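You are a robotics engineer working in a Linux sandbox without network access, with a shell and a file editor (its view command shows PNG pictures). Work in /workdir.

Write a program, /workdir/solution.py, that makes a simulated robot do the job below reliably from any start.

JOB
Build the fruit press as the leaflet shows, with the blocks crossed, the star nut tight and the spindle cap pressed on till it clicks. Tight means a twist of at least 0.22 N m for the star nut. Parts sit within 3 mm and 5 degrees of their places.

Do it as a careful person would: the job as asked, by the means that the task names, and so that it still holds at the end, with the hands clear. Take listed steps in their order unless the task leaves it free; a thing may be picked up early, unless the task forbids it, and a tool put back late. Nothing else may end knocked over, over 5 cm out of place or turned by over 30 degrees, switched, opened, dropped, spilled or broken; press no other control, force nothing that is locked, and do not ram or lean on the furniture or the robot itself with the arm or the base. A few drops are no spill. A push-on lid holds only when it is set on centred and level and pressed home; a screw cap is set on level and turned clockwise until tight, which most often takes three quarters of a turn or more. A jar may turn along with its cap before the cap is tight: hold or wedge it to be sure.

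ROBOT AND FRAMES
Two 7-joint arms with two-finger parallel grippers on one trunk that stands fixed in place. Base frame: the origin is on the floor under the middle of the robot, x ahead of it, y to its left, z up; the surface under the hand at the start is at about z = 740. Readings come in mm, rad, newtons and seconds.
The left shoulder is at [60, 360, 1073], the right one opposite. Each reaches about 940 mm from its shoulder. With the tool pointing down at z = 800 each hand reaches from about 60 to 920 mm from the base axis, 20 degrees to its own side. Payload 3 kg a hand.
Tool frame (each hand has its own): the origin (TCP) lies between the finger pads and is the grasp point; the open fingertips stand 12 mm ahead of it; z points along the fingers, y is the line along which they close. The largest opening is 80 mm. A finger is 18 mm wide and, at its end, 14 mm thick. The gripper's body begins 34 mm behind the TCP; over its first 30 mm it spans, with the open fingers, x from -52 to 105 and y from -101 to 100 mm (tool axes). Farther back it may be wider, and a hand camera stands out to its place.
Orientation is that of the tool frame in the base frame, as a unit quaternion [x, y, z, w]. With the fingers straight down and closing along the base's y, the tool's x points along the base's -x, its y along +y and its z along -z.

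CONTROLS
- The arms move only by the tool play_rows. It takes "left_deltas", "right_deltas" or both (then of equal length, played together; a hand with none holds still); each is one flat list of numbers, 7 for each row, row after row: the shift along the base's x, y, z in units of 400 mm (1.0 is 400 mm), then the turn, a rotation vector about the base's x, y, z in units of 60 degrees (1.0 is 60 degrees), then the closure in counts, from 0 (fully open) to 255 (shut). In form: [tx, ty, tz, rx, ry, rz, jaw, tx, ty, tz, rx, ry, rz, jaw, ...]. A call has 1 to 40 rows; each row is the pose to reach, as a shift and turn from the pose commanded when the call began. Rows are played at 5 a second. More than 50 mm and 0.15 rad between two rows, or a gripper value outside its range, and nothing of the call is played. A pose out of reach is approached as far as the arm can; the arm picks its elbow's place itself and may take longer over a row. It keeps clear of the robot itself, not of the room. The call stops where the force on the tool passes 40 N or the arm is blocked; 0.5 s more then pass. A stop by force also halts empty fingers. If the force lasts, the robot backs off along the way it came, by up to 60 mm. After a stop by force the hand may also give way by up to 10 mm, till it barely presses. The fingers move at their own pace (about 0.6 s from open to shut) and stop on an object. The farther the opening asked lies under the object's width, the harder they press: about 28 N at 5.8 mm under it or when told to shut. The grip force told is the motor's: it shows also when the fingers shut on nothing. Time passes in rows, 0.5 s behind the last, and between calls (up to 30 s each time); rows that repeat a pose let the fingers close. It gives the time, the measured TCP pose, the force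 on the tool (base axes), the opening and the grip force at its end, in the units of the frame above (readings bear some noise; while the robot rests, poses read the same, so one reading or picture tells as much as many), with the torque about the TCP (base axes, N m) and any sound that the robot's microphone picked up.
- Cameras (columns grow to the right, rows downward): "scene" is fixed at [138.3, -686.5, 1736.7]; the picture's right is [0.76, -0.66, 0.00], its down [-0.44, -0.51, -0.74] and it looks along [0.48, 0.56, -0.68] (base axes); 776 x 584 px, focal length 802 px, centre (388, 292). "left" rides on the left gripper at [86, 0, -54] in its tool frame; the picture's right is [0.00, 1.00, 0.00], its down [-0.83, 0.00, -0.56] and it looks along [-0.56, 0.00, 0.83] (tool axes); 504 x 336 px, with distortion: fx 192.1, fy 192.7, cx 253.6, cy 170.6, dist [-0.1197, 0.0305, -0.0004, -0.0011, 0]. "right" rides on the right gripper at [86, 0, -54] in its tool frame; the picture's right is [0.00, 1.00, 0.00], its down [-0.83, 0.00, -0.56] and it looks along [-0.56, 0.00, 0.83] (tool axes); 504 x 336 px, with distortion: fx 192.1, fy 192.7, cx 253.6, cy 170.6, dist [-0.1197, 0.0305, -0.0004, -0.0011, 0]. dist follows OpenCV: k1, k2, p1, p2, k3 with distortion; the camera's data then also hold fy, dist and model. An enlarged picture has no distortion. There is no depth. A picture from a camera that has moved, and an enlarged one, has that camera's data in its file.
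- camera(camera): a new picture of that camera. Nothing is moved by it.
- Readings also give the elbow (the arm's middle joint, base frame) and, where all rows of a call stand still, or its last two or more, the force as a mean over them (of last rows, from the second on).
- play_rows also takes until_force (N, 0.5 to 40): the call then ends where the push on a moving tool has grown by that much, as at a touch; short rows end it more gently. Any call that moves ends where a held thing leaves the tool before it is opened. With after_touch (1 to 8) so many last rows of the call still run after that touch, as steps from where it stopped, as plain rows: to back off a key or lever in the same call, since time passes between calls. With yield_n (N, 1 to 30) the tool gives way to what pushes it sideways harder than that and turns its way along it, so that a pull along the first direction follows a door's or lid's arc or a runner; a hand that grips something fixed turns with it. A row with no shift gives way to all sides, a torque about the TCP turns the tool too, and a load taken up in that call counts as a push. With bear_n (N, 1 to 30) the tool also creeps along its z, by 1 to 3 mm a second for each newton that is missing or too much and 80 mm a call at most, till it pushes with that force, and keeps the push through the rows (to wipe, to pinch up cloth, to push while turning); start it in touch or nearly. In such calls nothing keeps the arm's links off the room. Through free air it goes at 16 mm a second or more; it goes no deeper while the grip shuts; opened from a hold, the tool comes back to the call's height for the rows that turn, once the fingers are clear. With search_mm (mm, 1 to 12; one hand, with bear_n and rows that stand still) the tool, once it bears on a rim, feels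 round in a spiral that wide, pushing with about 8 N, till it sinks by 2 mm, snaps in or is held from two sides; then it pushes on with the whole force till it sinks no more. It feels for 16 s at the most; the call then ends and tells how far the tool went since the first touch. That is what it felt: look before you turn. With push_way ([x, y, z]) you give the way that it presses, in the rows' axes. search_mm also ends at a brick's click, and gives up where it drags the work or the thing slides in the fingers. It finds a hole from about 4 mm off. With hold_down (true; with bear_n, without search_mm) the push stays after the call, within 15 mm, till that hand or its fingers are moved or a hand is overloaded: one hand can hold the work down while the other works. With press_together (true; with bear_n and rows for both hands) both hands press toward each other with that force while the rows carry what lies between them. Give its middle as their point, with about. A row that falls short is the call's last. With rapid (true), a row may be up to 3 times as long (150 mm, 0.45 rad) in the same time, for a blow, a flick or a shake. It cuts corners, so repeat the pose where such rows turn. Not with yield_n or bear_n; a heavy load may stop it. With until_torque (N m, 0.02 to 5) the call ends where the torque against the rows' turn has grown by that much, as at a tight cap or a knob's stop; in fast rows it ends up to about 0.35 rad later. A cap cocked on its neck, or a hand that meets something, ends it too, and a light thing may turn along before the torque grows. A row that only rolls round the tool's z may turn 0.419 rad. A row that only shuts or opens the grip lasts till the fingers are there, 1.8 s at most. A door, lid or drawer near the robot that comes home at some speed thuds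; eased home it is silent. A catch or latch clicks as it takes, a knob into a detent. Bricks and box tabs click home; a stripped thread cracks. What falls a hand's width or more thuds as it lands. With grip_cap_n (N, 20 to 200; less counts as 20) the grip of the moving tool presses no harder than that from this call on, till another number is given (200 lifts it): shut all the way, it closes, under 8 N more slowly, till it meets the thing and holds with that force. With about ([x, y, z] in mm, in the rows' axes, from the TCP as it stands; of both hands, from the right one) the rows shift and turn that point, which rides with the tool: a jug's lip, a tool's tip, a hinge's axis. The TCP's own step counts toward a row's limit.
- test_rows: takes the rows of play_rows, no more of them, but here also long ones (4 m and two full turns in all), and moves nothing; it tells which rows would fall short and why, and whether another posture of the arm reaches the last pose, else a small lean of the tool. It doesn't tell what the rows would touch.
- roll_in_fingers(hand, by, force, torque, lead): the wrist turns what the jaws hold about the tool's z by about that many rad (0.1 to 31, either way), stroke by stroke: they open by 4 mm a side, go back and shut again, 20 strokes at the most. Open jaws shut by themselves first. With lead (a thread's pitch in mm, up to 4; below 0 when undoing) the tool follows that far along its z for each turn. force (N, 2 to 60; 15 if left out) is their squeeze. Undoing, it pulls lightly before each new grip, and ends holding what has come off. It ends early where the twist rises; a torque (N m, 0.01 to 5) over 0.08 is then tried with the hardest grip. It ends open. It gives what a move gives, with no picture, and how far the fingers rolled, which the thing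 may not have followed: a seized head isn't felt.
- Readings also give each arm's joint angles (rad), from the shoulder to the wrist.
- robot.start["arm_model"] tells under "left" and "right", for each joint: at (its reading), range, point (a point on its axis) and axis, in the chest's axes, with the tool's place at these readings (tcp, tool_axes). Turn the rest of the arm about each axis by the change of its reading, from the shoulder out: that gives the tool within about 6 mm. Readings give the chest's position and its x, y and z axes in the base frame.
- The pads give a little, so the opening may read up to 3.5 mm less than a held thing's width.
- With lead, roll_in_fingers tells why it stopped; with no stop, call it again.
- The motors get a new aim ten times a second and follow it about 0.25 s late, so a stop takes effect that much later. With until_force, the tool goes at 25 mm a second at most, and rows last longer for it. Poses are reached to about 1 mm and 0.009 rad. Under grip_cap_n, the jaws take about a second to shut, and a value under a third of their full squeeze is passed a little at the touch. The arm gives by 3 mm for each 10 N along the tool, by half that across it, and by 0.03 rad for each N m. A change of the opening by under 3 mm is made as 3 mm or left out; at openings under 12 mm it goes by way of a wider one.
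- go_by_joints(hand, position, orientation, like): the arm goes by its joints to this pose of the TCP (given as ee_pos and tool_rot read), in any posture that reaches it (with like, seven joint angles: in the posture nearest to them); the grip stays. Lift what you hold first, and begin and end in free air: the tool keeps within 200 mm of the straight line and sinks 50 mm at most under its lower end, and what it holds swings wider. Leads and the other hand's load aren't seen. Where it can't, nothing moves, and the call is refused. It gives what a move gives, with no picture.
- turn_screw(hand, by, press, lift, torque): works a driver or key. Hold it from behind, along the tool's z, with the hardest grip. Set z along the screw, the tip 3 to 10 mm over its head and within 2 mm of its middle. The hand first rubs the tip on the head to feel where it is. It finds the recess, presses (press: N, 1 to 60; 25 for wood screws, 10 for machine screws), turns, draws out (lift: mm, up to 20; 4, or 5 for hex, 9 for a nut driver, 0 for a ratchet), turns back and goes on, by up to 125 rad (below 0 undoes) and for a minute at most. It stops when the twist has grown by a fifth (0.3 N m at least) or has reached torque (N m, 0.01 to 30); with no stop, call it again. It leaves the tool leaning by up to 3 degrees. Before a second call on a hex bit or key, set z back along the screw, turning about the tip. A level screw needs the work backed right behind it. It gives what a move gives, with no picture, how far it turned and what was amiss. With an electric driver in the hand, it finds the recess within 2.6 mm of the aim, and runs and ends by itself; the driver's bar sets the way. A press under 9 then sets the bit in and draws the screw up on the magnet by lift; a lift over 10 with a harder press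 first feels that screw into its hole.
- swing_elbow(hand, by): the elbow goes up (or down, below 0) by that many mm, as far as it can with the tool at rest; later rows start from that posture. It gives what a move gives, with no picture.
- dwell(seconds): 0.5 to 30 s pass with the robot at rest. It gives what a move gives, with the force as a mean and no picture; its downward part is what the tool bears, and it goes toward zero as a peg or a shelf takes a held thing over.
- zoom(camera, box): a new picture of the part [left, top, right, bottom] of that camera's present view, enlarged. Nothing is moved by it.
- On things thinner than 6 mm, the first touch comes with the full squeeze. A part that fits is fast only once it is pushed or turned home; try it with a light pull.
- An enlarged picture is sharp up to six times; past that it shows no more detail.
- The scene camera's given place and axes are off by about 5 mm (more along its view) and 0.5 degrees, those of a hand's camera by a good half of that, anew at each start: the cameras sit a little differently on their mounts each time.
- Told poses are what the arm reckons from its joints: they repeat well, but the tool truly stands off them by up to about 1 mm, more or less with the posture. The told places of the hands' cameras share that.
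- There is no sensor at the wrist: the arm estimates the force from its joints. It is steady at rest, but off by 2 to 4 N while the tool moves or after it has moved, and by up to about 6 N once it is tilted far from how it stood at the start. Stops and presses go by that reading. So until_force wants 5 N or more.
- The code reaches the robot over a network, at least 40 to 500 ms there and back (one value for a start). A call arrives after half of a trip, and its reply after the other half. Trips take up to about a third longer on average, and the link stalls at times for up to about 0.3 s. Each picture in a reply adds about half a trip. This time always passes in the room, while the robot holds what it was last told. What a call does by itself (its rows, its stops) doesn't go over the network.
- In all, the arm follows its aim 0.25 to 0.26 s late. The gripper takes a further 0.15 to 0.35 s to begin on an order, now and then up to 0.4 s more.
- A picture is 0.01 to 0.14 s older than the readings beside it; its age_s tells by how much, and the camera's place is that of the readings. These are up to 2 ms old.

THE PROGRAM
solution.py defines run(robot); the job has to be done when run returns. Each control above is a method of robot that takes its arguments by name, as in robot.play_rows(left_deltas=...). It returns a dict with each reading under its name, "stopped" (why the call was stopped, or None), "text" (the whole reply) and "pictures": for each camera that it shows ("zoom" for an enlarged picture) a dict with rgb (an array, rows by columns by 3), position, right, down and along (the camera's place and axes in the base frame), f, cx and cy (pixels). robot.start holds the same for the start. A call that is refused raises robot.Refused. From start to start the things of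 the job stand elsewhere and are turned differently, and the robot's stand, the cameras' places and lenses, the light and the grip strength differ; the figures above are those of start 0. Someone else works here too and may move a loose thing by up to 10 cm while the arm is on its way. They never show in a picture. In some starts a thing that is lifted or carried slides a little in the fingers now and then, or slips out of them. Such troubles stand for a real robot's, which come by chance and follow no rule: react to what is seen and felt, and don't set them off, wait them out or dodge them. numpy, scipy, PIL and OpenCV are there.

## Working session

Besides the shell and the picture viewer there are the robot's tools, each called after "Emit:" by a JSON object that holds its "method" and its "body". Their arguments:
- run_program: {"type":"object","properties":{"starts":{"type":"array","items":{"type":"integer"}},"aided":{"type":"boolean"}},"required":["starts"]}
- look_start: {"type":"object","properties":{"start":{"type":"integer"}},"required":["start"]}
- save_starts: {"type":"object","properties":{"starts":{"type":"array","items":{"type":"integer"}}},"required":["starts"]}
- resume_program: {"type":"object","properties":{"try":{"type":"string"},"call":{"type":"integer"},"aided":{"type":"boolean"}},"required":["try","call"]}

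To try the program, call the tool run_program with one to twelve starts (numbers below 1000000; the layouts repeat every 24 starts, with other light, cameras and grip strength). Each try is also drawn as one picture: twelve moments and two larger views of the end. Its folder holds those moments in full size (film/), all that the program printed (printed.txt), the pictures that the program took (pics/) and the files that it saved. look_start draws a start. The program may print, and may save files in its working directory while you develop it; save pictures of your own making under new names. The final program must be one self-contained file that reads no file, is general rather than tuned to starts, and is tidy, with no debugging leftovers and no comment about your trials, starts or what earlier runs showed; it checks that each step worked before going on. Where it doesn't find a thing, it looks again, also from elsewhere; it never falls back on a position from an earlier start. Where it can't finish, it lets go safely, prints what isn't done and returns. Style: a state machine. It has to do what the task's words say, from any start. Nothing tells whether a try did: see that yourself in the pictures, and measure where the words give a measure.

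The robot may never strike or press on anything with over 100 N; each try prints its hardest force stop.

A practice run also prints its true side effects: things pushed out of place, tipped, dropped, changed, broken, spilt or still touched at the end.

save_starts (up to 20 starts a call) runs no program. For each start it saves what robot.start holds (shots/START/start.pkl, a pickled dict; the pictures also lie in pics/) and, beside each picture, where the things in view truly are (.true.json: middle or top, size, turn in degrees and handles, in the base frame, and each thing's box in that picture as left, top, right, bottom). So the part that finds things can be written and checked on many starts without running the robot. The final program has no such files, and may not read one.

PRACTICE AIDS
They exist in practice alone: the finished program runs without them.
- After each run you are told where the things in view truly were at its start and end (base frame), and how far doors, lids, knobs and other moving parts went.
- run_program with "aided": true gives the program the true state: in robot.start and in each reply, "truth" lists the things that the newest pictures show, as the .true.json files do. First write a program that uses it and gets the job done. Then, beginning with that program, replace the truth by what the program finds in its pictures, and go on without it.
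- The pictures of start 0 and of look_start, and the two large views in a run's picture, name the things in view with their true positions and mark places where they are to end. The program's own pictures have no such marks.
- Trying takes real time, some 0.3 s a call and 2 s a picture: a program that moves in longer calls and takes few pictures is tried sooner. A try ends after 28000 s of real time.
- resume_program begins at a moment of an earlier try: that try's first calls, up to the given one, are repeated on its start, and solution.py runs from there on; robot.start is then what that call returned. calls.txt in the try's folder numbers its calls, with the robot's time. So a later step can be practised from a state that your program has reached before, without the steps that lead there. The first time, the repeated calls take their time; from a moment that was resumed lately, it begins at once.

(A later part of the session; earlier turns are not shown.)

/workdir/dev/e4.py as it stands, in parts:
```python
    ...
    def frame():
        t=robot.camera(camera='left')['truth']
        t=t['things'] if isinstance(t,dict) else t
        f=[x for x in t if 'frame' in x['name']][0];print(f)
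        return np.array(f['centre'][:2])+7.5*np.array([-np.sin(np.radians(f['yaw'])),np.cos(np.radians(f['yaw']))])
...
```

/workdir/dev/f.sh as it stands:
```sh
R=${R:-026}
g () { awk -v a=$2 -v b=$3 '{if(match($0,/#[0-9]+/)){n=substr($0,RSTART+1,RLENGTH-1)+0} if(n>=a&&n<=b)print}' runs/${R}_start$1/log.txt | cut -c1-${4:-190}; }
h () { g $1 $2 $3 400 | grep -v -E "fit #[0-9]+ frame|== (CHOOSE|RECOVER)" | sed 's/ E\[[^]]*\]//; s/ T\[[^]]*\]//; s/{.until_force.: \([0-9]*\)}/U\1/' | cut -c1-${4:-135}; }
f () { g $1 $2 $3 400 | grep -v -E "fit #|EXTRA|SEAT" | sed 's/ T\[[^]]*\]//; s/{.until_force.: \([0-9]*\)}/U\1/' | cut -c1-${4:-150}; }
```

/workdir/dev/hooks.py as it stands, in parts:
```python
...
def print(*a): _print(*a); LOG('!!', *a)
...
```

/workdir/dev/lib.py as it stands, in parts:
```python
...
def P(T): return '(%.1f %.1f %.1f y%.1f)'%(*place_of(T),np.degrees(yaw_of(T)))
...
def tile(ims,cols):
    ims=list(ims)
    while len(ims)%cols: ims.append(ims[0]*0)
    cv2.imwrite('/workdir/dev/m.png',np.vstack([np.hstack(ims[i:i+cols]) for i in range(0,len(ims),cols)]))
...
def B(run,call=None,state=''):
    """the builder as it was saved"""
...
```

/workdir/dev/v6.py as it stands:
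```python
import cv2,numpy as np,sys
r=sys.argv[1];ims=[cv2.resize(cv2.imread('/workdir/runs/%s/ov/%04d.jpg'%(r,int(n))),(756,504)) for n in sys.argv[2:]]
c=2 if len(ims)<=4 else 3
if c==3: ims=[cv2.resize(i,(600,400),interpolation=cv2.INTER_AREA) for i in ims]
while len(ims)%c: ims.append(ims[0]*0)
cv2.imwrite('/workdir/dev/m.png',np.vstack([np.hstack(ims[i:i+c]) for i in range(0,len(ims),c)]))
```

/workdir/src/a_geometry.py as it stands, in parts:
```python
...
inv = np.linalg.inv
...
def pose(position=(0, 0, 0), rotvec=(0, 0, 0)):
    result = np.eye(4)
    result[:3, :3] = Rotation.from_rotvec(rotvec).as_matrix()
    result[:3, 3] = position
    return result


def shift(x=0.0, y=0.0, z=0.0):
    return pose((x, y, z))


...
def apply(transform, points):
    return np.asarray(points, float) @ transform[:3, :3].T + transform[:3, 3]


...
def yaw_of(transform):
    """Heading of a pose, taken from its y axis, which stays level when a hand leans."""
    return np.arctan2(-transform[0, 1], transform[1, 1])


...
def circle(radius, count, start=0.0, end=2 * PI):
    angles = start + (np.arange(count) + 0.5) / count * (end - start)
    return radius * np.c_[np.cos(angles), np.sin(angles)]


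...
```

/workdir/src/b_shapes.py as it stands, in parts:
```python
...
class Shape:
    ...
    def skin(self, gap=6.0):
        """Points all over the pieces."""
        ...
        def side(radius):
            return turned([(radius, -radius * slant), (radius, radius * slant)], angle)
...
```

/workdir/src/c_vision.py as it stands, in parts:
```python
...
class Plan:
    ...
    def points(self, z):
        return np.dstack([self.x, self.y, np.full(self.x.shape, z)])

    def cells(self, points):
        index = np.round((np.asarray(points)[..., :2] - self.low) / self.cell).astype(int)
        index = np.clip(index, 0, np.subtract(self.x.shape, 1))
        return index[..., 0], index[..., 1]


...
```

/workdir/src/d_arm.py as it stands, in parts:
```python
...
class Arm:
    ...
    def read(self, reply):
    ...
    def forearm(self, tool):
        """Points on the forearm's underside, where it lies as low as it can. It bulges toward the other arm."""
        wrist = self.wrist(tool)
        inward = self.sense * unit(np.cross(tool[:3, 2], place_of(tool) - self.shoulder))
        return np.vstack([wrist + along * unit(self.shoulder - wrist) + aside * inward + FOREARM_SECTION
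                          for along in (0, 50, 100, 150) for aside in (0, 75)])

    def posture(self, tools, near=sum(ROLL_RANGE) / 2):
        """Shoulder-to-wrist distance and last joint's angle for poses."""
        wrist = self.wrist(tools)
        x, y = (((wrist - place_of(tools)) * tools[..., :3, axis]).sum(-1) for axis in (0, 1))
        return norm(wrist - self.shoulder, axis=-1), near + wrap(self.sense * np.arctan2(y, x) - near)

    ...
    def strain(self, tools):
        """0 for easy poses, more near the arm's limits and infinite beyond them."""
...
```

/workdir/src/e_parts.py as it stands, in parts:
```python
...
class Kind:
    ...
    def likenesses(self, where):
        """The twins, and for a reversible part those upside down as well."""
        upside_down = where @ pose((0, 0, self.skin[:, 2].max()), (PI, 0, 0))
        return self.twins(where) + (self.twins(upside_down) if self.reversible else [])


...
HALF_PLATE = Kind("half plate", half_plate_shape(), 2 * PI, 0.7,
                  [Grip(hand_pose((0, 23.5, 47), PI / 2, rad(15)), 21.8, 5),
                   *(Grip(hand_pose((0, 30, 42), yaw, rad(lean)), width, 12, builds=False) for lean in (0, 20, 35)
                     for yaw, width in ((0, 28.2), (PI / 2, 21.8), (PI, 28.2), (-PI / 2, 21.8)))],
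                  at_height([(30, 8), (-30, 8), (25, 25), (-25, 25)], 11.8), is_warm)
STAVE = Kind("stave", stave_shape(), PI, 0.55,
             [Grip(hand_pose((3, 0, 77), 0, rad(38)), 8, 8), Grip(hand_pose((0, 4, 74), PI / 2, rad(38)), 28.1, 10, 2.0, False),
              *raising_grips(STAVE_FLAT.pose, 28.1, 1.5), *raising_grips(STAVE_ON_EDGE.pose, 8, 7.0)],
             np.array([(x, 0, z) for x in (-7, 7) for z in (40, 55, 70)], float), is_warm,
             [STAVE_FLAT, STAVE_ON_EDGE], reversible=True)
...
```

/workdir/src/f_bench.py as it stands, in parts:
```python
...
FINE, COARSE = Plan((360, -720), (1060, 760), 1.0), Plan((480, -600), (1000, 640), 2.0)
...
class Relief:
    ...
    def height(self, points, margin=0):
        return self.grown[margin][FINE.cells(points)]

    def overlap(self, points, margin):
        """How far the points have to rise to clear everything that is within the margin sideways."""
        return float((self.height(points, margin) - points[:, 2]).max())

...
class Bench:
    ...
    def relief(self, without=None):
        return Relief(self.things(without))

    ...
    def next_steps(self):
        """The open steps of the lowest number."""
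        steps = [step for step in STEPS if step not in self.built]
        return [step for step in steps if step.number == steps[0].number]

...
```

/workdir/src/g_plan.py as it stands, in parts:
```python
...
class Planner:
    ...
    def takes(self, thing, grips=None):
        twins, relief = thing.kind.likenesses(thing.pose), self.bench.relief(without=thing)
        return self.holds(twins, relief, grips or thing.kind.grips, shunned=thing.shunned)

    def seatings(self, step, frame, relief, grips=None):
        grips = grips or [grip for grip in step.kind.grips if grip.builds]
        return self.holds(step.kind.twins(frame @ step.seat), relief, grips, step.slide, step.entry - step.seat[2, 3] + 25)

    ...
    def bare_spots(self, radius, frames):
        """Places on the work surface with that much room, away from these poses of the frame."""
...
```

```bash
cd /workdir; R=033; . dev/f.sh; for s in 49 55 59; do echo "=== $s"; grep -E "^== (PICK|SET_DOWN|SLIDE|GAUGE|EXAMINE)|^!!|examined" runs/033_start$s/log.txt | grep -v "stave" | cut -c1-170 | awk '/no hand can/{c++} c<3' | tail -22; done
```

```text
=== 49
== PICK #62 t138 cpu63 frame left grip 2 (741.5 120.5 739.5|-0.0 0.0 -65.5) -> (631.5 113.5 739.5|-0.0 0.0 -65.5) cost 0.3
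== SLIDE #73 t172 cpu67
== PICK #78 t190 cpu68 drain plate right grip 0 (805.2 -108.8 742.0|0.0 -0.0 140.0) -> (0.0 0.0 59.5|-0.0 0.0 -150.0) cost 0.8
== PICK #105 t233 cpu70 half plate right grip 0 (735.2 -237.7 742.0|0.0 0.0 -87.7) -> (0.0 0.0 63.5|0.0 -0.0 180.0) cost 2.3
== PICK #132 t281 cpu77 half plate right grip 12 (815.8 -236.6 742.0|-0.0 -0.0 -87.7) -> (660.0 -240.0 742.0|0.0 0.0 60.0) cost 3.3
== SET_DOWN #142 t301 cpu82
!! set_down: the right arm stopped on its way: stopped in row 8 (right hand): the held thing left the tool; the commanded pose is now the measured one
!! no hand can bring a half plate to its place
== EXAMINE #162 t334 cpu85
   examined (714.2 -226.0 743.6|-0.2 -0.2 106.9)
!! no hand can bring a half plate to its place
=== 55
== PICK #86 t206 cpu76 drain plate right grip 0 (802.5 -151.3 742.0|-0.0 -0.0 150.0) -> (-0.0 0.0 59.5|-0.0 0.0 -130.0) cost 0.8
== PICK #115 t250 cpu78 half plate right grip 0 (728.8 -274.2 742.0|0.0 -0.0 -89.9) -> (0.0 0.0 63.5|0.0 -0.0 180.0) cost 2.1
== PICK #143 t299 cpu87 half plate right grip 12 (809.8 -273.8 742.0|-0.0 -0.0 -89.8) -> (660.0 -260.0 742.0|-0.0 -0.0 -150.0) cost 2.9
== SET_DOWN #157 t323 cpu92
== PICK #167 t337 cpu94 half plate right grip 0 (660.7 -259.3 744.1|-0.0 0.0 -149.6) -> (0.0 0.0 63.5|-0.0 -0.0 -0.0) cost 2.4
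== GAUGE #210 t409 cpu103
!! GAUGED (0.0 -0.0 0.0|0.0 -0.0 -0.0) step 4
== GAUGE #270 t493 cpu111
!! GAUGED (0.0 0.0 0.0|0.0 -0.0 -0.0) step 5
== GAUGE #389 t662 cpu122
!! GAUGED (-6.2 -0.8 9.0|0.0 -1.3 0.0) step 8
== GAUGE #451 t750 cpu129
!! GAUGED (0.0 -0.0 -0.0|-0.0 -0.0 -0.0) step 7
== PICK #503 t827 cpu133 block right grip 0 (635.4 -151.6 742.0|0.0 0.0 89.9) -> (0.0 0.0 110.0|0.0 -0.0 -90.0) cost 2.0
== PICK #528 t871 cpu138 block right grip 0 (702.6 -146.0 742.0|-0.0 0.0 -89.5) -> (0.0 0.0 128.0|-0.0 0.0 180.0) cost 0.8
== PICK #557 t923 cpu145 washer left grip 2 (585.7 221.4 750.0|0.0 0.0 -110.0) -> (0.0 0.0 146.0|0.0 0.0 -30.0) cost 0.0
!! no hand can bring a star nut to its place
== EXAMINE #582 t959 cpu147
   examined (893.2 167.6 740.4|0.1 0.1 43.5)
!! no hand can bring a star nut to its place
== EXAMINE #604 t1019 cpu176
   examined (893.2 167.6 740.3|-0.1 -0.1 133.4)
=== 59
!! gauge: the left arm stopped on its way: stopped in row 9 (left hand): the held thing left the tool; the commanded pose is now the measured one
== GAUGE #566 t1173 cpu297
!! GAUGED (0.0 0.0 -0.0|-0.0 0.0 0.0) step 7
== EXAMINE #587 t1209 cpu301
   examined (556.4 251.2 764.6|-127.1 -0.4 -127.3)
== SET_DOWN #608 t1265 cpu323
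== GAUGE #614 t1277 cpu324
!! GAUGED (-0.0 -0.0 0.0|-0.0 0.0 0.0) step None
== SET_DOWN #622 t1292 cpu325
== GAUGE #628 t1307 cpu325
!! GAUGED (-0.0 -0.0 0.0|-0.0 0.0 0.0) step None
== SET_DOWN #636 t1322 cpu326
== PICK #678 t1408 cpu334 block right grip 0 (717.2 -152.6 742.0|0.0 -0.0 -88.8) -> (-0.0 0.0 110.0|-0.0 -0.0 -90.0) cost 0.9
!! pick: the right arm stopped on its way: stopped in row 5 (right hand): the held thing left the tool; the commanded pose is now the measured one
== EXAMINE #703 t1457 cpu341
   examined (716.9 -152.9 744.2|0.2 -0.2 -89.1)
== PICK #711 t1471 cpu360 block right grip 0 (650.7 -154.9 742.0|-0.0 -0.0 -89.0) -> (-0.0 0.0 110.0|-0.0 -0.0 -90.0) cost 0.9
== PICK #736 t1540 cpu366 block right grip 0 (716.9 -152.9 744.2|0.2 -0.2 -89.1) -> (-0.0 0.0 128.0|-0.0 0.0 180.0) cost 0.7
== PICK #762 t1593 cpu372 washer left grip 3 (871.1 420.7 742.0|-0.0 -0.0 -150.0) -> (0.0 -0.0 146.0|-0.0 -0.0 -30.0) cost 0.1
!! pick: the washer doesn't show where it was
== EXAMINE #768 t1606 cpu373
!! examine: the washer is not there
```

```bash
cd /workdir; cat dev/p5.py; cat dev/p1.py
```

```text
exec(open('/workdir/dev/lib.py').read())
for run,kind in (('027_start18/',CAP),('027_start22/',WASHER)):
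    f=sorted(glob.glob('/workdir/runs/'+run+'st/*_choose.pkl'))[0]
    b=B(run,int(os.path.basename(f)[:4]),'choose');bench=b.bench;th=[t for t in bench.loose if t.kind is kind][0]
    goal=b.planner.frame_place();arm=b.arms['left'];print(run,P(th.pose),'in rack',P(inv(bench.rack.pose)@th.pose),'rack',P(bench.rack.pose),'frame',P(goal),[(t.kind.name,P(t.pose)) for t in bench.loose if t.kind in SMALL])
    press = [Thing(FRAME_KIND, goal), *(Thing(STAVE, goal @ step.seat) for step in STEPS if step.kind is STAVE)]
    rel=Relief([bench.rack,*press])
    for i,g in enumerate(kind.grips):
        rows=[]
        for tw in kind.twins(th.pose):
            T=tw@g.tool;s=max(arm.strain(T),arm.strain(shift(z=60)@T))
            rows.append((round(float(np.degrees(yaw_of(T)))),round(float(arm.posture(T)[0])),round(float(s),1),round(rel.overlap(apply(tw,g.skin),0),1),round(rel.overlap(arm.forearm(T),0))))
        rows.sort(key=lambda r:(r[2],r[1]));print(' ',i,rows[:5])
exec(open('/workdir/dev/lib.py').read())
import copy
def sim(b,name):
    arms=list(b.arms.values());b=b.bench;pl=Planner(b,arms);t=time.time()
    goal=pl.frame_place();print('START',name,P(b.frame.pose),P(goal),'%.1fs'%(time.time()-t),[(k.name,b.lacking(k)) for k in (DRAIN,HALF_PLATE,BLOCK,WASHER,NUT,CAP) if b.lacking(k)]);out=[]
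    for _ in range(30):
        if len(b.built)==len(STEPS): break
        t=time.time()
        try: j=pl.arranging_job(goal) or pl.next_job()
        except Trouble as e: out.append("!!"+str(e));break
        if j is None: out.append("!!NONE");break
        g=(j.thing.kind.grips+[j.grip]).index(j.grip)
        out.append('%s%s%d:%.1f'%(j.thing.kind.name[:2] if j.thing.kind is not STAVE else '',j.arm.side[0].upper(),g,j.cost)+('' if j.step else '->'+P(j.target))+('[%.0fs]'%(time.time()-t) if time.time()-t>2 else ''))
        if j.step: b.loose.remove(j.thing);b.built[j.step]=Fitted(j.thing.kind,b.frame,shift(z=-11*(j.step is NUT_STEP))@j.target)
        else: j.thing.pose=j.target
    print('  ',' '.join(out))
for r in sys.argv[1:]:
    for d in sorted(glob.glob('/workdir/runs/'+r+'*')):
        f=sorted(glob.glob(d+'/st/*_choose.pkl'))[0];n=os.path.basename(d)
        sim(B(n+'/',int(os.path.basename(f)[:4]),'choose'),n)
```

```bash
cd /workdir; export OMP_NUM_THREADS=1 OPENBLAS_NUM_THREADS=1; grep -E "examined|no hand" runs/033_start59/log.txt | tail -4; grep -n -A1 "examined" runs/033_start59/log.txt | grep CHOOSE | tail -3;  cat > dev/p6.py <<'EOF'
from lib import *
run,call=sys.argv[1],int(sys.argv[2])
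b=B(run+'/',call,'choose');bench=b.bench;pl=b.planner
steps=bench.next_steps();kind=steps[0].kind;rel=bench.relief()
print('frame',P(bench.frame.pose),'rack',P(bench.rack.pose),[(t.kind.name,P(t.pose)) for t in bench.loose if t.kind is not STAVE])
gi=lambda g:(kind.grips+kind.shifting_grips).index(g)
print('seatings',[(h.arm.side[0],gi(h.grip),round(float(h.cost),1)) for s in steps for h in pl.seatings(s,bench.frame.pose,rel)])
for th in [t for t in bench.loose if t.kind is kind]:
    print('thing',P(th.pose),'axis',th.pose[:3,2].round(2),'in rack',P(inv(bench.rack.pose)@th.pose),'shunned',len(th.shunned))
    print('takes',[(h.arm.side[0],gi(h.grip),round(float(h.cost),1)) for h in pl.takes(th,kind.grips+kind.shifting_grips)])
    rel=bench.relief(without=th)
    radius=np.ptp(kind.skin[:,:2],axis=0).max()/2
    print('spots',len(pl.bare_spots(radius,[bench.frame.pose])),'radius',radius)
    if len(sys.argv)>3:
      for arm in b.arms.values():
        for i,g in enumerate(kind.grips+kind.shifting_grips):
            rows=[]
            for tw in kind.likenesses(th.pose):
                T=tw@g.tool;s=max(arm.strain(T),arm.strain(shift(z=60)@T))
                if s<np.inf: rows.append((round(float(np.degrees(yaw_of(T)))),round(float(arm.posture(T)[0])),round(float(s),1),round(rel.overlap(apply(tw,g.skin),0),1),round(rel.overlap(arm.forearm(T),0))))
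            rows.sort(key=lambda r:(max(r[3],r[4])))
            if rows: print(' ',arm.side[0],i,rows[:3])
EOF
cd dev; grep -A1 examined ../runs/033_start49/log.txt | grep CHOOSE | head -1;  grep -A1 examined ../runs/033_start55/log.txt | grep CHOOSE | head -1
```

```text
   examined (861.4 345.1 740.3|0.0 0.1 3.4)
!! no hand can bring a washer to its place
!! no hand can bring a washer to its place
   examined (861.4 344.8 740.0|-0.6 -0.1 -13.1)
1284-== CHOOSE #852 t1769 cpu401
1314-== CHOOSE #877 t1818 cpu408
1344-== CHOOSE #902 t1866 cpu415
== CHOOSE #170 t349 cpu107
== CHOOSE #591 t972 cpu174
```

```bash
cd /workdir/dev; export OMP_NUM_THREADS=1 OPENBLAS_NUM_THREADS=1; python p6.py 033_start49 170 v | cut -c1-260; python p6.py 033_start55 591 v| cut -c1-260; python p6.py 033_start59 852 v| cut -c1-260
```

```text
frame (632.8 116.4 740.3 y-65.6) rack (764.9 388.4 750.0 y-2.9) [('block', '(704.4 -113.1 742.0 y92.3)'), ('block', '(640.5 -119.3 742.0 y92.4)'), ('star nut', '(542.7 393.1 742.0 y39.9)'), ('washer', '(668.9 282.0 750.0 y-0.0)'), ('spindle cap', '(860.8 479.6
seatings [('l', 0, 2.0)]
thing (714.2 -226.0 743.6 y106.9) axis [-0. -0.  1.] in rack (-20.1 -616.2 -6.4 y109.8) shunned 0
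takes [('r', 5, 0.0), ('r', 1, 0.0), ('r', 9, 0.0), ('r', 4, 0.0), ('r', 8, 0.0), ('r', 2, 0.0), ('r', 0, 0.0), ('r', 6, 0.0), ('r', 10, 0.0), ('r', 11, 0.1), ('r', 7, 0.1), ('r', 3, 0.1), ('r', 12, 0.4)]
spots 8 radius 47.86168510906084
  r 0 [(-163, 517, 0.0, -36.5, -166)]
  r 1 [(107, 555, 0.0, -33.4, -191)]
  r 2 [(-163, 555, 0.0, -33.5, -191)]
  r 3 [(-73, 555, 0.0, -33.4, -191)]
  r 4 [(17, 555, 0.0, -33.5, -191)]
  r 5 [(107, 554, 0.0, -30.9, -155)]
  r 6 [(-163, 500, 0.0, -31.0, -149)]
  r 7 [(-73, 567, 0.0, -30.9, -186)]
  r 8 [(17, 628, 0.0, -31.1, -187)]
  r 9 [(107, 560, 0.0, -30.2, -121)]
  r 10 [(-163, 479, 0.0, -30.3, -104)]
  r 11 [(-73, 582, 0.0, -30.2, -170)]
  r 12 [(17, 686, 0.3, -30.3, -181)]
frame (632.6 42.0 740.4 y-90.8) rack (782.6 339.0 750.0 y0.1) [('spindle cap', '(588.0 433.2 750.0 y0.0)'), ('star nut', '(893.2 167.6 740.4 y43.5)')]
seatings [('l', 2, 0.0), ('r', 2, 0.0), ('l', 3, 0.0), ('r', 3, 0.0), ('l', 1, 0.0), ('l', 4, 0.0), ('r', 1, 0.0), ('r', 4, 0.0)]
thing (893.2 167.6 740.4 y43.5) axis [ 0. -0.  1.] in rack (110.3 -171.6 -9.6 y43.3) shunned 0
takes []
spots 63 radius 29.0
  l 6 [(178, 687, 0.4, -2.2, 39)]
  l 7 [(178, 673, 0.0, -2.2, 69)]
  l 12 [(133, 680, 2.9, 10.5, -66)]
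frame (634.5 24.0 740.0 y-95.8) rack (754.3 343.0 750.0 y2.0) [('star nut', '(870.2 295.4 742.0 y43.6)'), ('spindle cap', '(664.9 412.0 750.0 y0.0)'), ('washer', '(861.5 344.9 740.0 y2.2)')]
seatings [('l', 2, 0.0), ('r', 2, 0.0), ('l', 3, 0.0), ('r', 3, 0.0), ('r', 1, 0.0), ('r', 4, 0.0), ('l', 4, 0.0), ('l', 1, 0.0)]
thing (861.5 344.9 740.0 y2.2) axis [-0.    0.01  1.  ] in rack (107.2 -1.7 -10.0 y0.3) shunned 0
takes []
spots 142 radius 16.1
  l 0 [(72, 706, 0.8, 8.2, -79), (-78, 711, 1.0, 8.2, -111), (62, 693, 0.5, 8.3, -74)]
  l 2 [(132, 692, 3.4, 8.0, -111), (112, 705, 0.9, 8.1, -118), (122, 698, 1.6, 8.1, -114)]
  l 3 [(112, 696, 0.6, 8.1, -101), (122, 683, 0.5, 8.1, -94), (102, 710, 1.0, 8.2, -108)]
  l 4 [(102, 711, 1.0, 9.5, -89), (112, 692, 0.5, 9.5, -81), (-108, 704, 0.8, 9.5, -52)]
  l 5 [(122, 694, 1.4, 8.1, -114), (132, 687, 3.1, 8.1, -111), (102, 712, 1.0, 8.2, -122)]
  l 6 [(132, 668, 1.6, 9.6, -88), (102, 709, 0.9, 9.7, -108), (152, 651, 2.5, 10.4, -75)]
  l 7 [(142, 645, 2.1, 11.6, -56), (132, 657, 0.5, 12.1, -65), (102, 711, 1.0, 12.2, -89)]
```

```bash
cd /workdir; R=033; . dev/f.sh; grep -n -E "^!!" runs/033_start56/log.txt | cut -c1-150; n=$(grep -n "force on the tool changed" runs/033_start56/log.txt | head -1 | cut -d: -f1); grep -E "^== PICK|SEAT stave|LETGO stave" runs/033_start56/log.txt | grep stave | cut -c1-150
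```

```text
174:!! SLID? 125 half plate 21.1 21.3
189:!! GAUGED (-2.8 0.1 7.5|0.4 0.2 0.0) step 2
236:!! set_down: the right arm stopped on its way: stopped in row 9 (right hand): the held thing left the tool; the commanded pose is now the measured
488:!! insert: the left arm stopped on its way: stopped in row 8 (left hand): the held thing left the tool; the commanded pose is now the measured one
731:!! SLID? 473 stave 7.3 7.3
747:!! GAUGED (0.0 0.0 -0.0|0.0 0.0 0.0) step 6
767:!! insert: the right arm stopped on its way: stopped in row 7 (right hand): the force on the tool changed by as much as was asked; the commanded p
786:!! GAUGED (0.0 0.0 -0.0|0.0 0.0 0.0) step 6
804:!! SLID? 515 stave 6.6 7.0
821:!! GAUGED (-7.3 0.2 8.0|0.1 -1.3 0.1) step 6
1222:!! The fruit press is built.
== PICK #207 t420 cpu120 stave left grip 0 (741.6 235.1 750.0|-0.0 0.0 179.3) -> (45.8 33.3 59.5|-0.0 0.0 -54.0) cost 0.8
   LETGO stave (-0.3 0.6 -0.2|0.1 0.3 0.1) roll -1.10 -1.57 stretch 608
   SEAT stave True (45.8 33.3 59.5|-0.0 0.0 -54.6) (-0.0 -0.0 0.0|-0.0 -0.0 -0.6)
== PICK #231 t459 cpu123 stave left grip 0 (816.6 234.2 750.0|-0.0 0.0 179.3) -> (-45.8 -33.3 59.5|-0.0 0.0 -54.0) cost 0.8
   LETGO stave (0.1 1.1 0.1|-0.1 -0.0 0.2) roll -0.95 -1.57 stretch 497
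   SEAT stave True (-45.8 -33.3 59.4|-0.0 0.0 -53.9) (-0.0 0.0 -0.1|0.0 0.0 0.1)
== PICK #255 t493 cpu125 stave left grip 0 (742.2 285.1 750.0|-0.0 0.0 179.3) -> (56.7 0.0 59.5|-0.0 -0.0 -90.0) cost 0.8
   LETGO stave (0.1 0.9 -0.7|0.1 -0.2 -0.2) roll -1.30 -2.10 stretch 530
   SEAT stave True (56.7 0.0 60.9|-0.0 -0.0 -90.6) (0.0 0.0 1.4|-0.0 -0.0 -0.6)
== PICK #281 t529 cpu128 stave left grip 0 (817.2 284.2 750.0|-0.0 0.0 179.3) -> (-17.5 -53.9 59.5|0.0 -0.0 -18.0) cost 0.8
   LETGO stave (0.2 0.3 0.3|0.0 0.1 0.3) roll -0.68 -1.05 stretch 590
   SEAT stave True (-17.5 -53.9 60.2|0.0 -0.0 -17.7) (-0.0 0.0 0.7|-0.0 -0.0 0.3)
== PICK #309 t568 cpu130 stave left grip 0 (742.8 335.1 750.0|-0.0 0.0 179.3) -> (-56.7 0.0 59.5|-0.0 -0.0 -90.0) cost 0.8
   SEAT stave True (-56.7 0.0 55.3|-0.0 -0.0 -91.9) (0.0 0.0 -4.2|0.0 0.0 -1.9)
== PICK #325 t590 cpu131 stave left grip 0 (817.8 334.2 750.0|-0.0 0.0 179.3) -> (45.8 -33.3 59.5|-0.0 0.0 -126.0) cost 0.9
   LETGO stave (0.3 0.1 -0.1|-0.2 -0.1 -0.4) roll -1.45 -2.89 stretch 474
   SEAT stave True (45.8 -33.3 60.3|-0.0 0.0 -126.7) (-0.0 0.0 0.8|-0.0 -0.0 -0.7)
== PICK #349 t626 cpu134 stave left grip 0 (818.4 384.2 750.0|-0.0 0.0 179.3) -> (-45.8 33.3 59.5|-0.0 -0.0 -126.0) cost 0.9
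   LETGO stave (-0.2 1.0 0.1|0.3 0.1 0.1) roll -2.97 -3.16 stretch 465
   SEAT stave True (-45.8 33.3 58.7|-0.0 -0.0 -124.8) (0.0 0.0 -0.8|-0.0 0.0 1.2)
== PICK #372 t660 cpu136 stave left grip 0 (743.4 385.1 750.0|-0.0 0.0 179.3) -> (17.5 53.9 59.5|-0.0 -0.0 162.0) cost 0.9
   LETGO stave (-0.0 -0.7 0.3|-0.2 -0.0 -0.3) roll 1.10 1.66 stretch 591
   SEAT stave True (17.5 53.9 60.4|-0.0 -0.0 161.4) (0.0 0.0 0.9|0.0 0.0 -0.6)
== PICK #400 t703 cpu138 stave left grip 0 (819.0 434.2 750.0|-0.0 0.0 179.3) -> (17.5 -53.9 59.5|-0.0 0.0 18.0) cost 1.1
   LETGO stave (0.1 -0.0 0.3|0.0 0.1 -0.1) roll -0.38 -0.48 stretch 677
   SEAT stave True (17.5 -53.9 60.3|-0.0 0.0 18.0) (-0.0 0.0 0.8|0.0 0.0 0.0)
== PICK #431 t750 cpu142 stave left grip 0 (744.0 435.1 750.0|-0.0 0.0 179.3) -> (620.0 280.0 750.0|-0.0 -0.0 -150.0) cost 2.0
== PICK #452 t782 cpu144 stave right grip 0 (620.4 280.8 751.8|-0.0 0.0 -150.0) -> (-17.5 53.9 59.5|-0.0 -0.0 18.0) cost 1.3
   LETGO stave (-0.1 0.5 1.3|-0.1 0.2 0.0) roll 1.31 1.48 stretch 687
   SEAT stave True (-17.5 53.9 60.7|-0.0 -0.0 17.2) (-0.0 -0.0 1.2|0.0 0.0 -0.8)
```

```bash
cd /workdir; R=033; . dev/f.sh; h 56 316 326 170; python dev/v6.py 033_start56 $(ls runs/033_start56/ov | grep jpg | cut -c1-4 | awk '$1>318 && $1<=325' | tr '\n' ' ')
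```

```text
  #316 t579 l rows 7 U8 -> [739.3, 337.7, 826.8] F[-1.8, 0.2, -2.3] w16.5 g0 Q[ 0.3  0.8 -0.5  1.9 -0.9 -0.3 -2.1]  
    fit #317 stave 0.92/103 (742.1 336.8 750.0|-0.0 0.0 179.6)
  #318 t580 l rows 3  -> [739.2, 337.7, 826.8] F[-1.8, 0.2, -2.1] w7.5 g32 Q[ 0.3  0.8 -0.5  1.9 -0.9 -0.3 -2.1]  
  #319 t582 l rows 5  -> [740.0, 337.6, 852.8] F[-1.7, 0.9, -2.4] w7.5 g32 Q[ 0.2  0.7 -0.4  2.  -1.  -0.3 -2.1]  
== INSERT #319 t582 cpu130
  #320 t584 l rows 5  -> [739.2, 337.1, 981.5] F[0.2, -1.8, -1.2] w7.5 g32 Q[-0.4  0.4  0.4  2.1 -0.8  0.1 -2.4]  
  #321 t585 l rows 8  -> [628.7, 110.6, 981.8] F[-1.1, 1.2, -2.1] w0.0 g22 Q[ 0.2  0.2  0.3  2.2 -1.2  0.5 -1.5] row 8 (left hand): the held thing left the tool; the comm
    EXTRA ['heard: thud']
!! insert: the left arm stopped on its way: stopped in row 8 (left hand): the held thing left the tool; the commanded pose is now the measured one
  #322 t587 l rows 3  -> [628.9, 110.6, 981.5] F[-1.2, 0.9, -2.4] w16.1 g0 Q[ 0.2  0.2  0.3  2.2 -1.2  0.5 -1.5]  
  #323 t588 l rows 3  -> [629.1, 110.7, 1010.3] F[-3.5, 0.7, -2.2] w16.1 g0 Q[ 0.2  0.2  0.3  2.2 -1.1  0.5 -1.6]  
== VERIFY #323 t588 cpu131
  #324 t590 l rows 6  -> [637.9, 112.2, 985.4] F[-0.9, -1.2, -0.7] w16.1 g0 Q[ 0.   0.3  0.4  2.  -0.3  0.8 -2.3]  
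    fit #325 stave 0.54/84 (631.2 110.4 801.0|0.1 -0.1 -168.7)
    fit #325 stave 0.58/86 (631.3 110.4 795.7|-0.0 -0.1 -169.5)
   SEAT stave True (-56.7 0.0 55.3|-0.0 -0.0 -91.9) (0.0 0.0 -4.2|0.0 0.0 -1.9)
== PICK #325 t590 cpu131 stave left grip 0 (817.8 334.2 750.0|-0.0 0.0 179.3) -> (45.8 -33.3 59.5|-0.0 0.0 -126.0) cost 0.9
  #326 t593 l rows 9  -> [815.2, 334.5, 911.0] F[-1.5, 0.8, -2.5] w16.1 g0 Q[-0.2  0.7  0.2  1.8 -0.7  0.1 -2.5]  
```

View /workdir/dev/m.png

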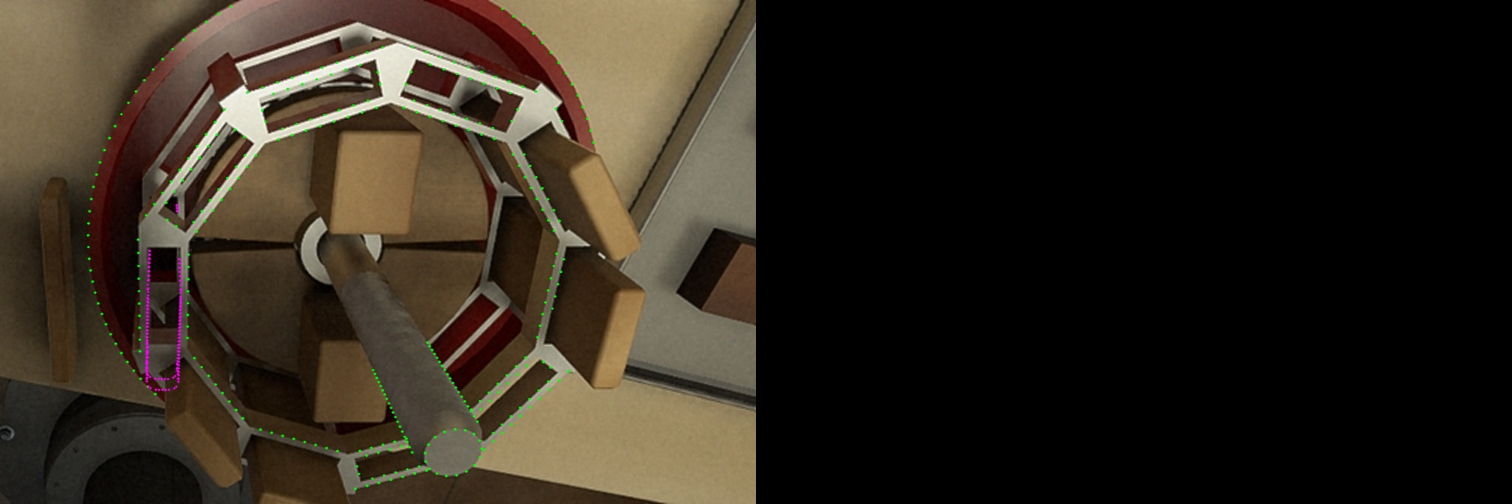

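```bash
cd /workdir; R=033; . dev/f.sh; grep -E "^== (PICK|SET_DOWN|GAUGE|EXAMINE|SURVEY)|^!!|examined|found|EXTRA" runs/033_start57/log.txt | sed 's/found \[.*\] \[/found [/' | cut -c1-150 | awk '/left arm stopped/{p=1} p' | head -64; grep -B1 "held thing left" runs/033_start57/log.txt | grep rows | sed 's/ F\[.*Q/ /' | cut -c1-110
```

```text
!! insert: the left arm stopped on its way: stopped in row 6 (left hand): the held thing left the tool; the commanded pose is now the measured one
== SURVEY #388 t693 cpu133
   found ['(852.5 151.8 746.1|-67.1 72.6 -72.6)']
== PICK #423 t742 cpu211 stave left grip 0 (745.8 288.9 750.0|-0.0 0.0 179.8) -> (45.8 -33.3 59.5|0.0 0.0 -126.0) cost 0.9
== PICK #454 t818 cpu214 stave left grip 0 (820.8 288.7 750.0|-0.0 0.0 179.8) -> (17.5 53.9 59.5|0.0 0.0 162.0) cost 0.9
!! pick: the left arm stopped on its way: stopped in row 5 (left hand): the held thing left the tool; the commanded pose is now the measured one
== SURVEY #467 t836 cpu214
   found ['(820.8 288.7 750.0|-0.0 -0.0 -0.2)']
== EXAMINE #502 t884 cpu300
   examined (817.0 290.2 750.6|4.0 -0.6 176.3)
== PICK #513 t931 cpu313 stave left grip 0 (745.9 338.9 750.0|-0.0 0.0 179.8) -> (17.5 53.9 59.5|0.0 0.0 162.0) cost 0.9
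== PICK #539 t986 cpu315 stave left grip 0 (820.9 338.7 750.0|-0.0 0.0 179.8) -> (-45.8 33.3 59.5|0.0 0.0 -126.0) cost 0.9
== PICK #570 t1032 cpu317 stave left grip 0 (817.0 290.2 750.6|4.0 -0.6 176.3) -> (17.5 -53.9 59.5|0.0 0.0 18.0) cost 3.0
!! no hand can bring a stave to its place
== EXAMINE #595 t1071 cpu322
   examined (855.2 158.0 754.6|-69.9 81.5 -73.1)
== PICK #604 t1086 cpu340 stave left grip 2 (933.5 144.6 744.8|-68.6 -56.9 65.6) -> (620.0 180.0 750.0|0.0 0.0 120.0) cost 5.1
!! pick: the stave doesn't show where it was
== SURVEY #611 t1116 cpu344
   found ['(851.5 152.4 746.0|-66.9 72.9 -72.9)']
!! no hand can bring a stave to its place
== EXAMINE #649 t1170 cpu432
   examined (855.5 157.7 754.0|-69.9 81.0 -73.2)
== PICK #660 t1218 cpu450 stave left grip 2 (933.9 144.7 744.7|-68.8 -57.3 65.7) -> (620.0 160.0 750.0|0.0 0.0 120.0) cost 5.6
!! pick: the stave doesn't show where it was
== SURVEY #669 t1250 cpu454
   found ['(696.9 -223.5 764.1|-0.9 126.9 -126.9)']
== EXAMINE #707 t1303 cpu537
!! examine: the stave is not there
== SURVEY #716 t1358 cpu550
   found ['(859.0 152.9 746.1|-66.2 73.9 -73.9)']
!! no hand can bring a stave to its place
== EXAMINE #754 t1411 cpu638
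   examined (855.0 159.3 749.0|-68.3 77.6 -78.1)
!! no hand can bring a stave to its place
== SURVEY #765 t1458 cpu657
   found ['(748.9 108.7 764.1|1.0 -90.0 1.0)']
== EXAMINE #802 t1529 cpu738
!! examine: the stave is not there
== SURVEY #814 t1589 cpu750
   found ['(576.0 184.9 764.0|73.8 -66.3 73.8)']
== EXAMINE #853 t1642 cpu823
!! examine: the stave is not there
== SURVEY #865 t1707 cpu840
   found ['(600.6 -184.8 746.0|-0.1 127.2 -127.2)']
== EXAMINE #902 t1759 cpu929
!! examine: the stave is not there
== SURVEY #911 t1818 cpu946
   found ['(1061.7 166.6 746.0|-10.2 -122.3 122.3)']
!! no hand can bring a stave to its place
== EXAMINE #949 t1871 cpu1020
!! examine: the stave is not there
== SURVEY #961 t1930 cpu1032
   found ['(697.6 -190.4 764.1|-0.3 -127.1 127.1)']
== EXAMINE #998 t1982 cpu1129
!! examine: the stave is not there
== SURVEY #1008 t2042 cpu1147
   found ['(909.7 316.4 742.0|-0.0 0.0 0.0)']
!! no stave is in sight
== SURVEY #1046 t2098 cpu1238
   found ['(909.7 316.4 742.0|-0.0 0.0 0.0)']
!! no stave is in sight
== SURVEY #1085 t2183 cpu1320
   found ['(978.0 -209.9 756.1|121.5 -11.7 121.5)']
  #122 t272 r rows 6  -> [796.3, -260.9, 971.5] [-0.1  0.6  0.3  1.7 -1.1  0.6 -1.6]  
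  #123 t274 r rows 8  -> [678.5, -96.9, 975.9] [ 0.2  0.4  0.4  1.8 -1.1  0.9 -1.3] row 6 (right hand): the he
  #387 t691 l rows 6  -> [815.9, 239.7, 1027.3] [-0.2  0.5  0.4  1.7 -0.7  0.3 -2.4] row 6 (left hand): the he
  #464 t831 l rows 3  -> [816.3, 289.4, 826.5] [ 0.1  0.9 -0.1  1.7 -0.6 -0.1 -2.4]  
  #465 t832 l rows 5  -> [816.2, 290.3, 852.7] [ 0.1  0.8 -0.1  1.7 -0.5 -0.1 -2.5] row 5 (left hand): the hel
```

```bash
cd /workdir; ls runs/033_start57/ov | grep jpg | cut -c1-4 | awk '$1>594 && $1<=612' | tr '\n' ' '; python dev/v6.py 033_start57 $(ls runs/033_start57/ov | grep jpg | cut -c1-4 | awk '$1>595 && $1<=611' | tr '\n' ' '); R=033; . dev/f.sh; h 57 604 611 160
```

```text
0595 0598 0601 0604 0606 0608 0610     fit #604 stave 0.86/92 (853.8 157.1 746.0|-64.8 75.9 -75.9)
    fit #604 stave 0.83/126 (854.1 158.3 746.1|-64.3 76.6 -76.6)
== PICK #604 t1086 cpu340 stave left grip 2 (933.5 144.6 744.8|-68.6 -56.9 65.6) -> (620.0 180.0 750.0|0.0 0.0 120.0) cost 5.1
  #605 t1105 l rows 5  -> [868.0, 155.9, 824.9] F[1.2, -1.2, -1.6] w40.3 g0 Q[ 0.6  1.2 -0.5  1.1  0.7  0.7 -0.2]  
    fit #606 stave 0.96/82 (931.3 144.8 745.5|-68.7 -56.8 65.5)
    fit #606 stave 0.90/109 (932.8 144.5 744.6|-68.5 -57.0 65.8)
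  #607 t1111 l rows 11 U10 -> [866.2, 156.3, 780.2] F[0.3, 0.8, -1.3] w40.3 g0 Q[ 0.6  1.3 -0.5  1.   0.7  0.6 -0.2]  
    fit #608 stave 0.83/58 (931.4 144.9 745.4|-68.6 -56.9 65.6)
    fit #608 stave 0.84/58 (931.3 145.0 745.4|-68.6 -56.9 65.7)
  #609 t1113 l rows 5 U8 -> [865.3, 156.3, 765.1] F[0.3, -0.4, -0.2] w40.3 g0 Q[ 0.5  1.3 -0.5  1.   0.7  0.6 -0.2]  
    fit #610 stave 0.00/0 (931.3 145.0 745.4|-68.6 -56.9 65.7)
!! pick: the stave doesn't show where it was
  #611 t1116 l rows 11  -> [866.2, 155.8, 1010.3] F[-0.3, 0.3, -1.3] w40.3 g0 Q[ 0.6  0.9 -0.7  1.1  0.6  0.9 -0.2]  
== SURVEY #611 t1116 cpu344
```

View /workdir/dev/m.png

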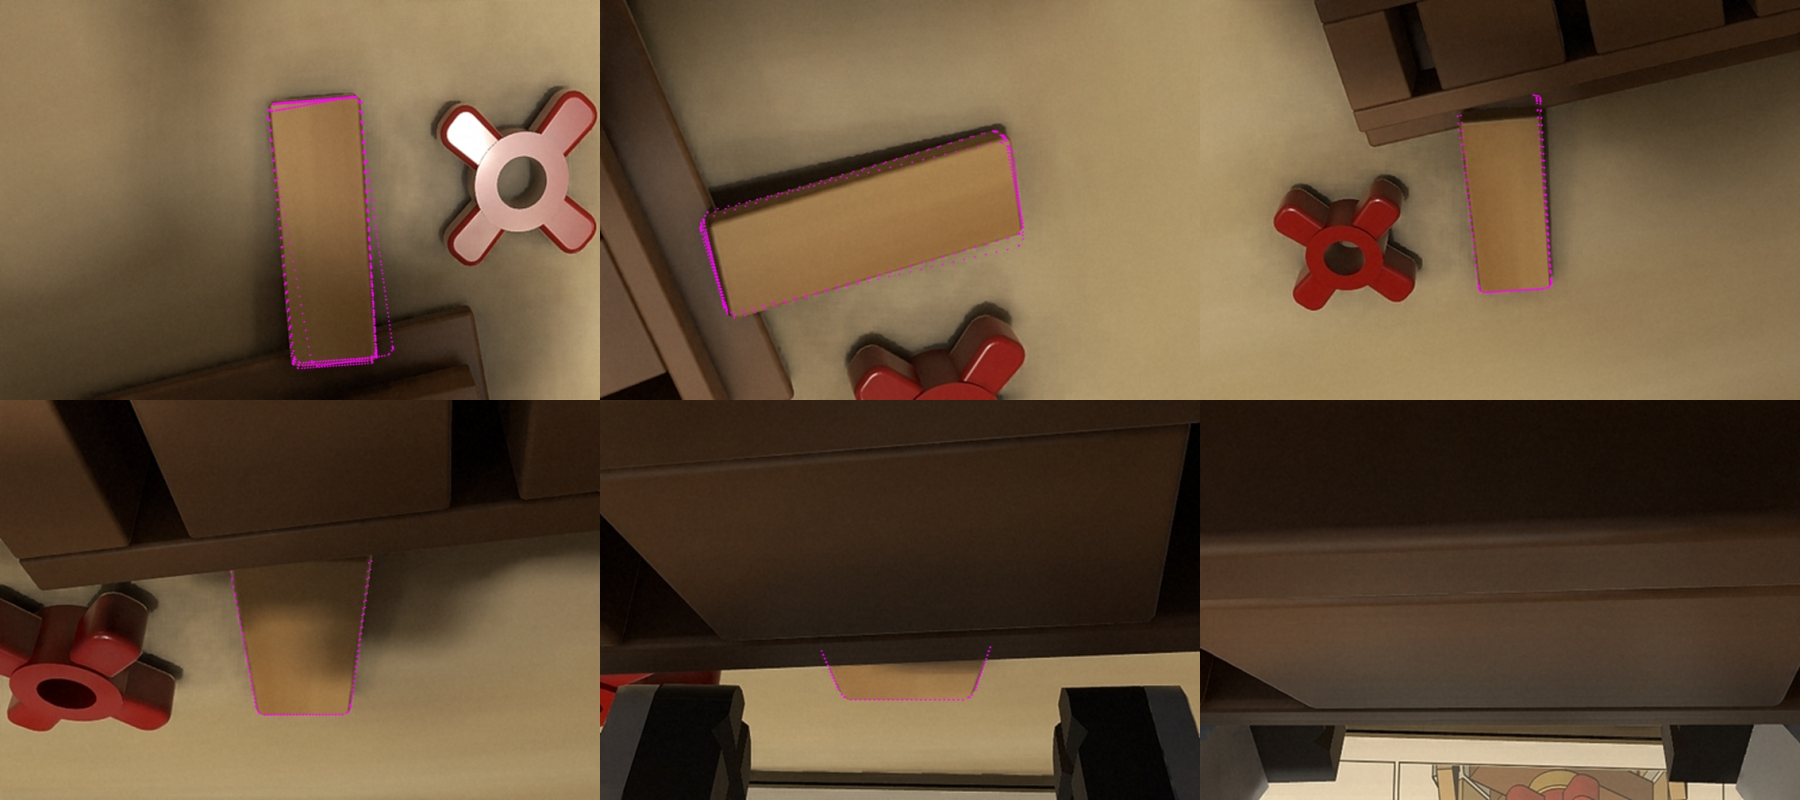

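```bash
cd /workdir/dev; export OMP_NUM_THREADS=1 OPENBLAS_NUM_THREADS=1; cat > t.py <<'EOF'
from lib import *
ims=[]
for run,call in (('033_start49/',132),('033_start49/',170),('033_start59/',None),('029_start43/',213)):
    if call is None:
        import re; L=open('/workdir/runs/'+run+'log.txt').read(); call=int(re.findall(r'== CHOOSE #(\d+).*\n!! no hand can bring a half',L)[0])
    b=B(run,call,'choose');bench=b.bench
    im=cv2.cvtColor(np.clip(bench.room*3,0,255).astype(np.uint8),cv2.COLOR_GRAY2BGR)
    h=bench.relief().height(COARSE.points(0)); im[h>741,2]=200
    for s in b.planner.bare_spots(47.9,[bench.frame.pose]): i,j=COARSE.cells(s); cv2.circle(im,(int(j),int(i)),2,(0,255,0),-1)
    ims.append(cv2.resize(im[::-1,::-1],None,fx=1.3,fy=1.3))
    steps=bench.next_steps(); print(run,call,P(bench.frame.pose),[(h.arm.side[0],round(float(h.cost),1)) for s in steps for h in b.planner.seatings(s,bench.frame.pose,bench.relief())],[P(t.pose) for t in bench.loose if t.kind is HALF_PLATE])
tile(ims,2)
EOF
python t.py
```

```text
033_start49/ 132 (632.8 116.4 740.3 y-65.6) [('l', 2.0)] ['(815.8 -236.6 742.0 y-87.7)']
033_start49/ 170 (632.8 116.4 740.3 y-65.6) [('l', 2.0)] ['(714.2 -226.0 743.6 y106.9)']
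033_start59/ 204 (634.3 23.9 740.4 y-95.8) [('l', 2.0), ('r', 2.0)] ['(826.4 -278.5 742.0 y-88.9)']
029_start43/ 213 (644.2 -16.5 740.9 y-106.5) [('r', 2.0), ('l', 2.4)] ['(809.9 -333.9 742.0 y-89.7)']
```

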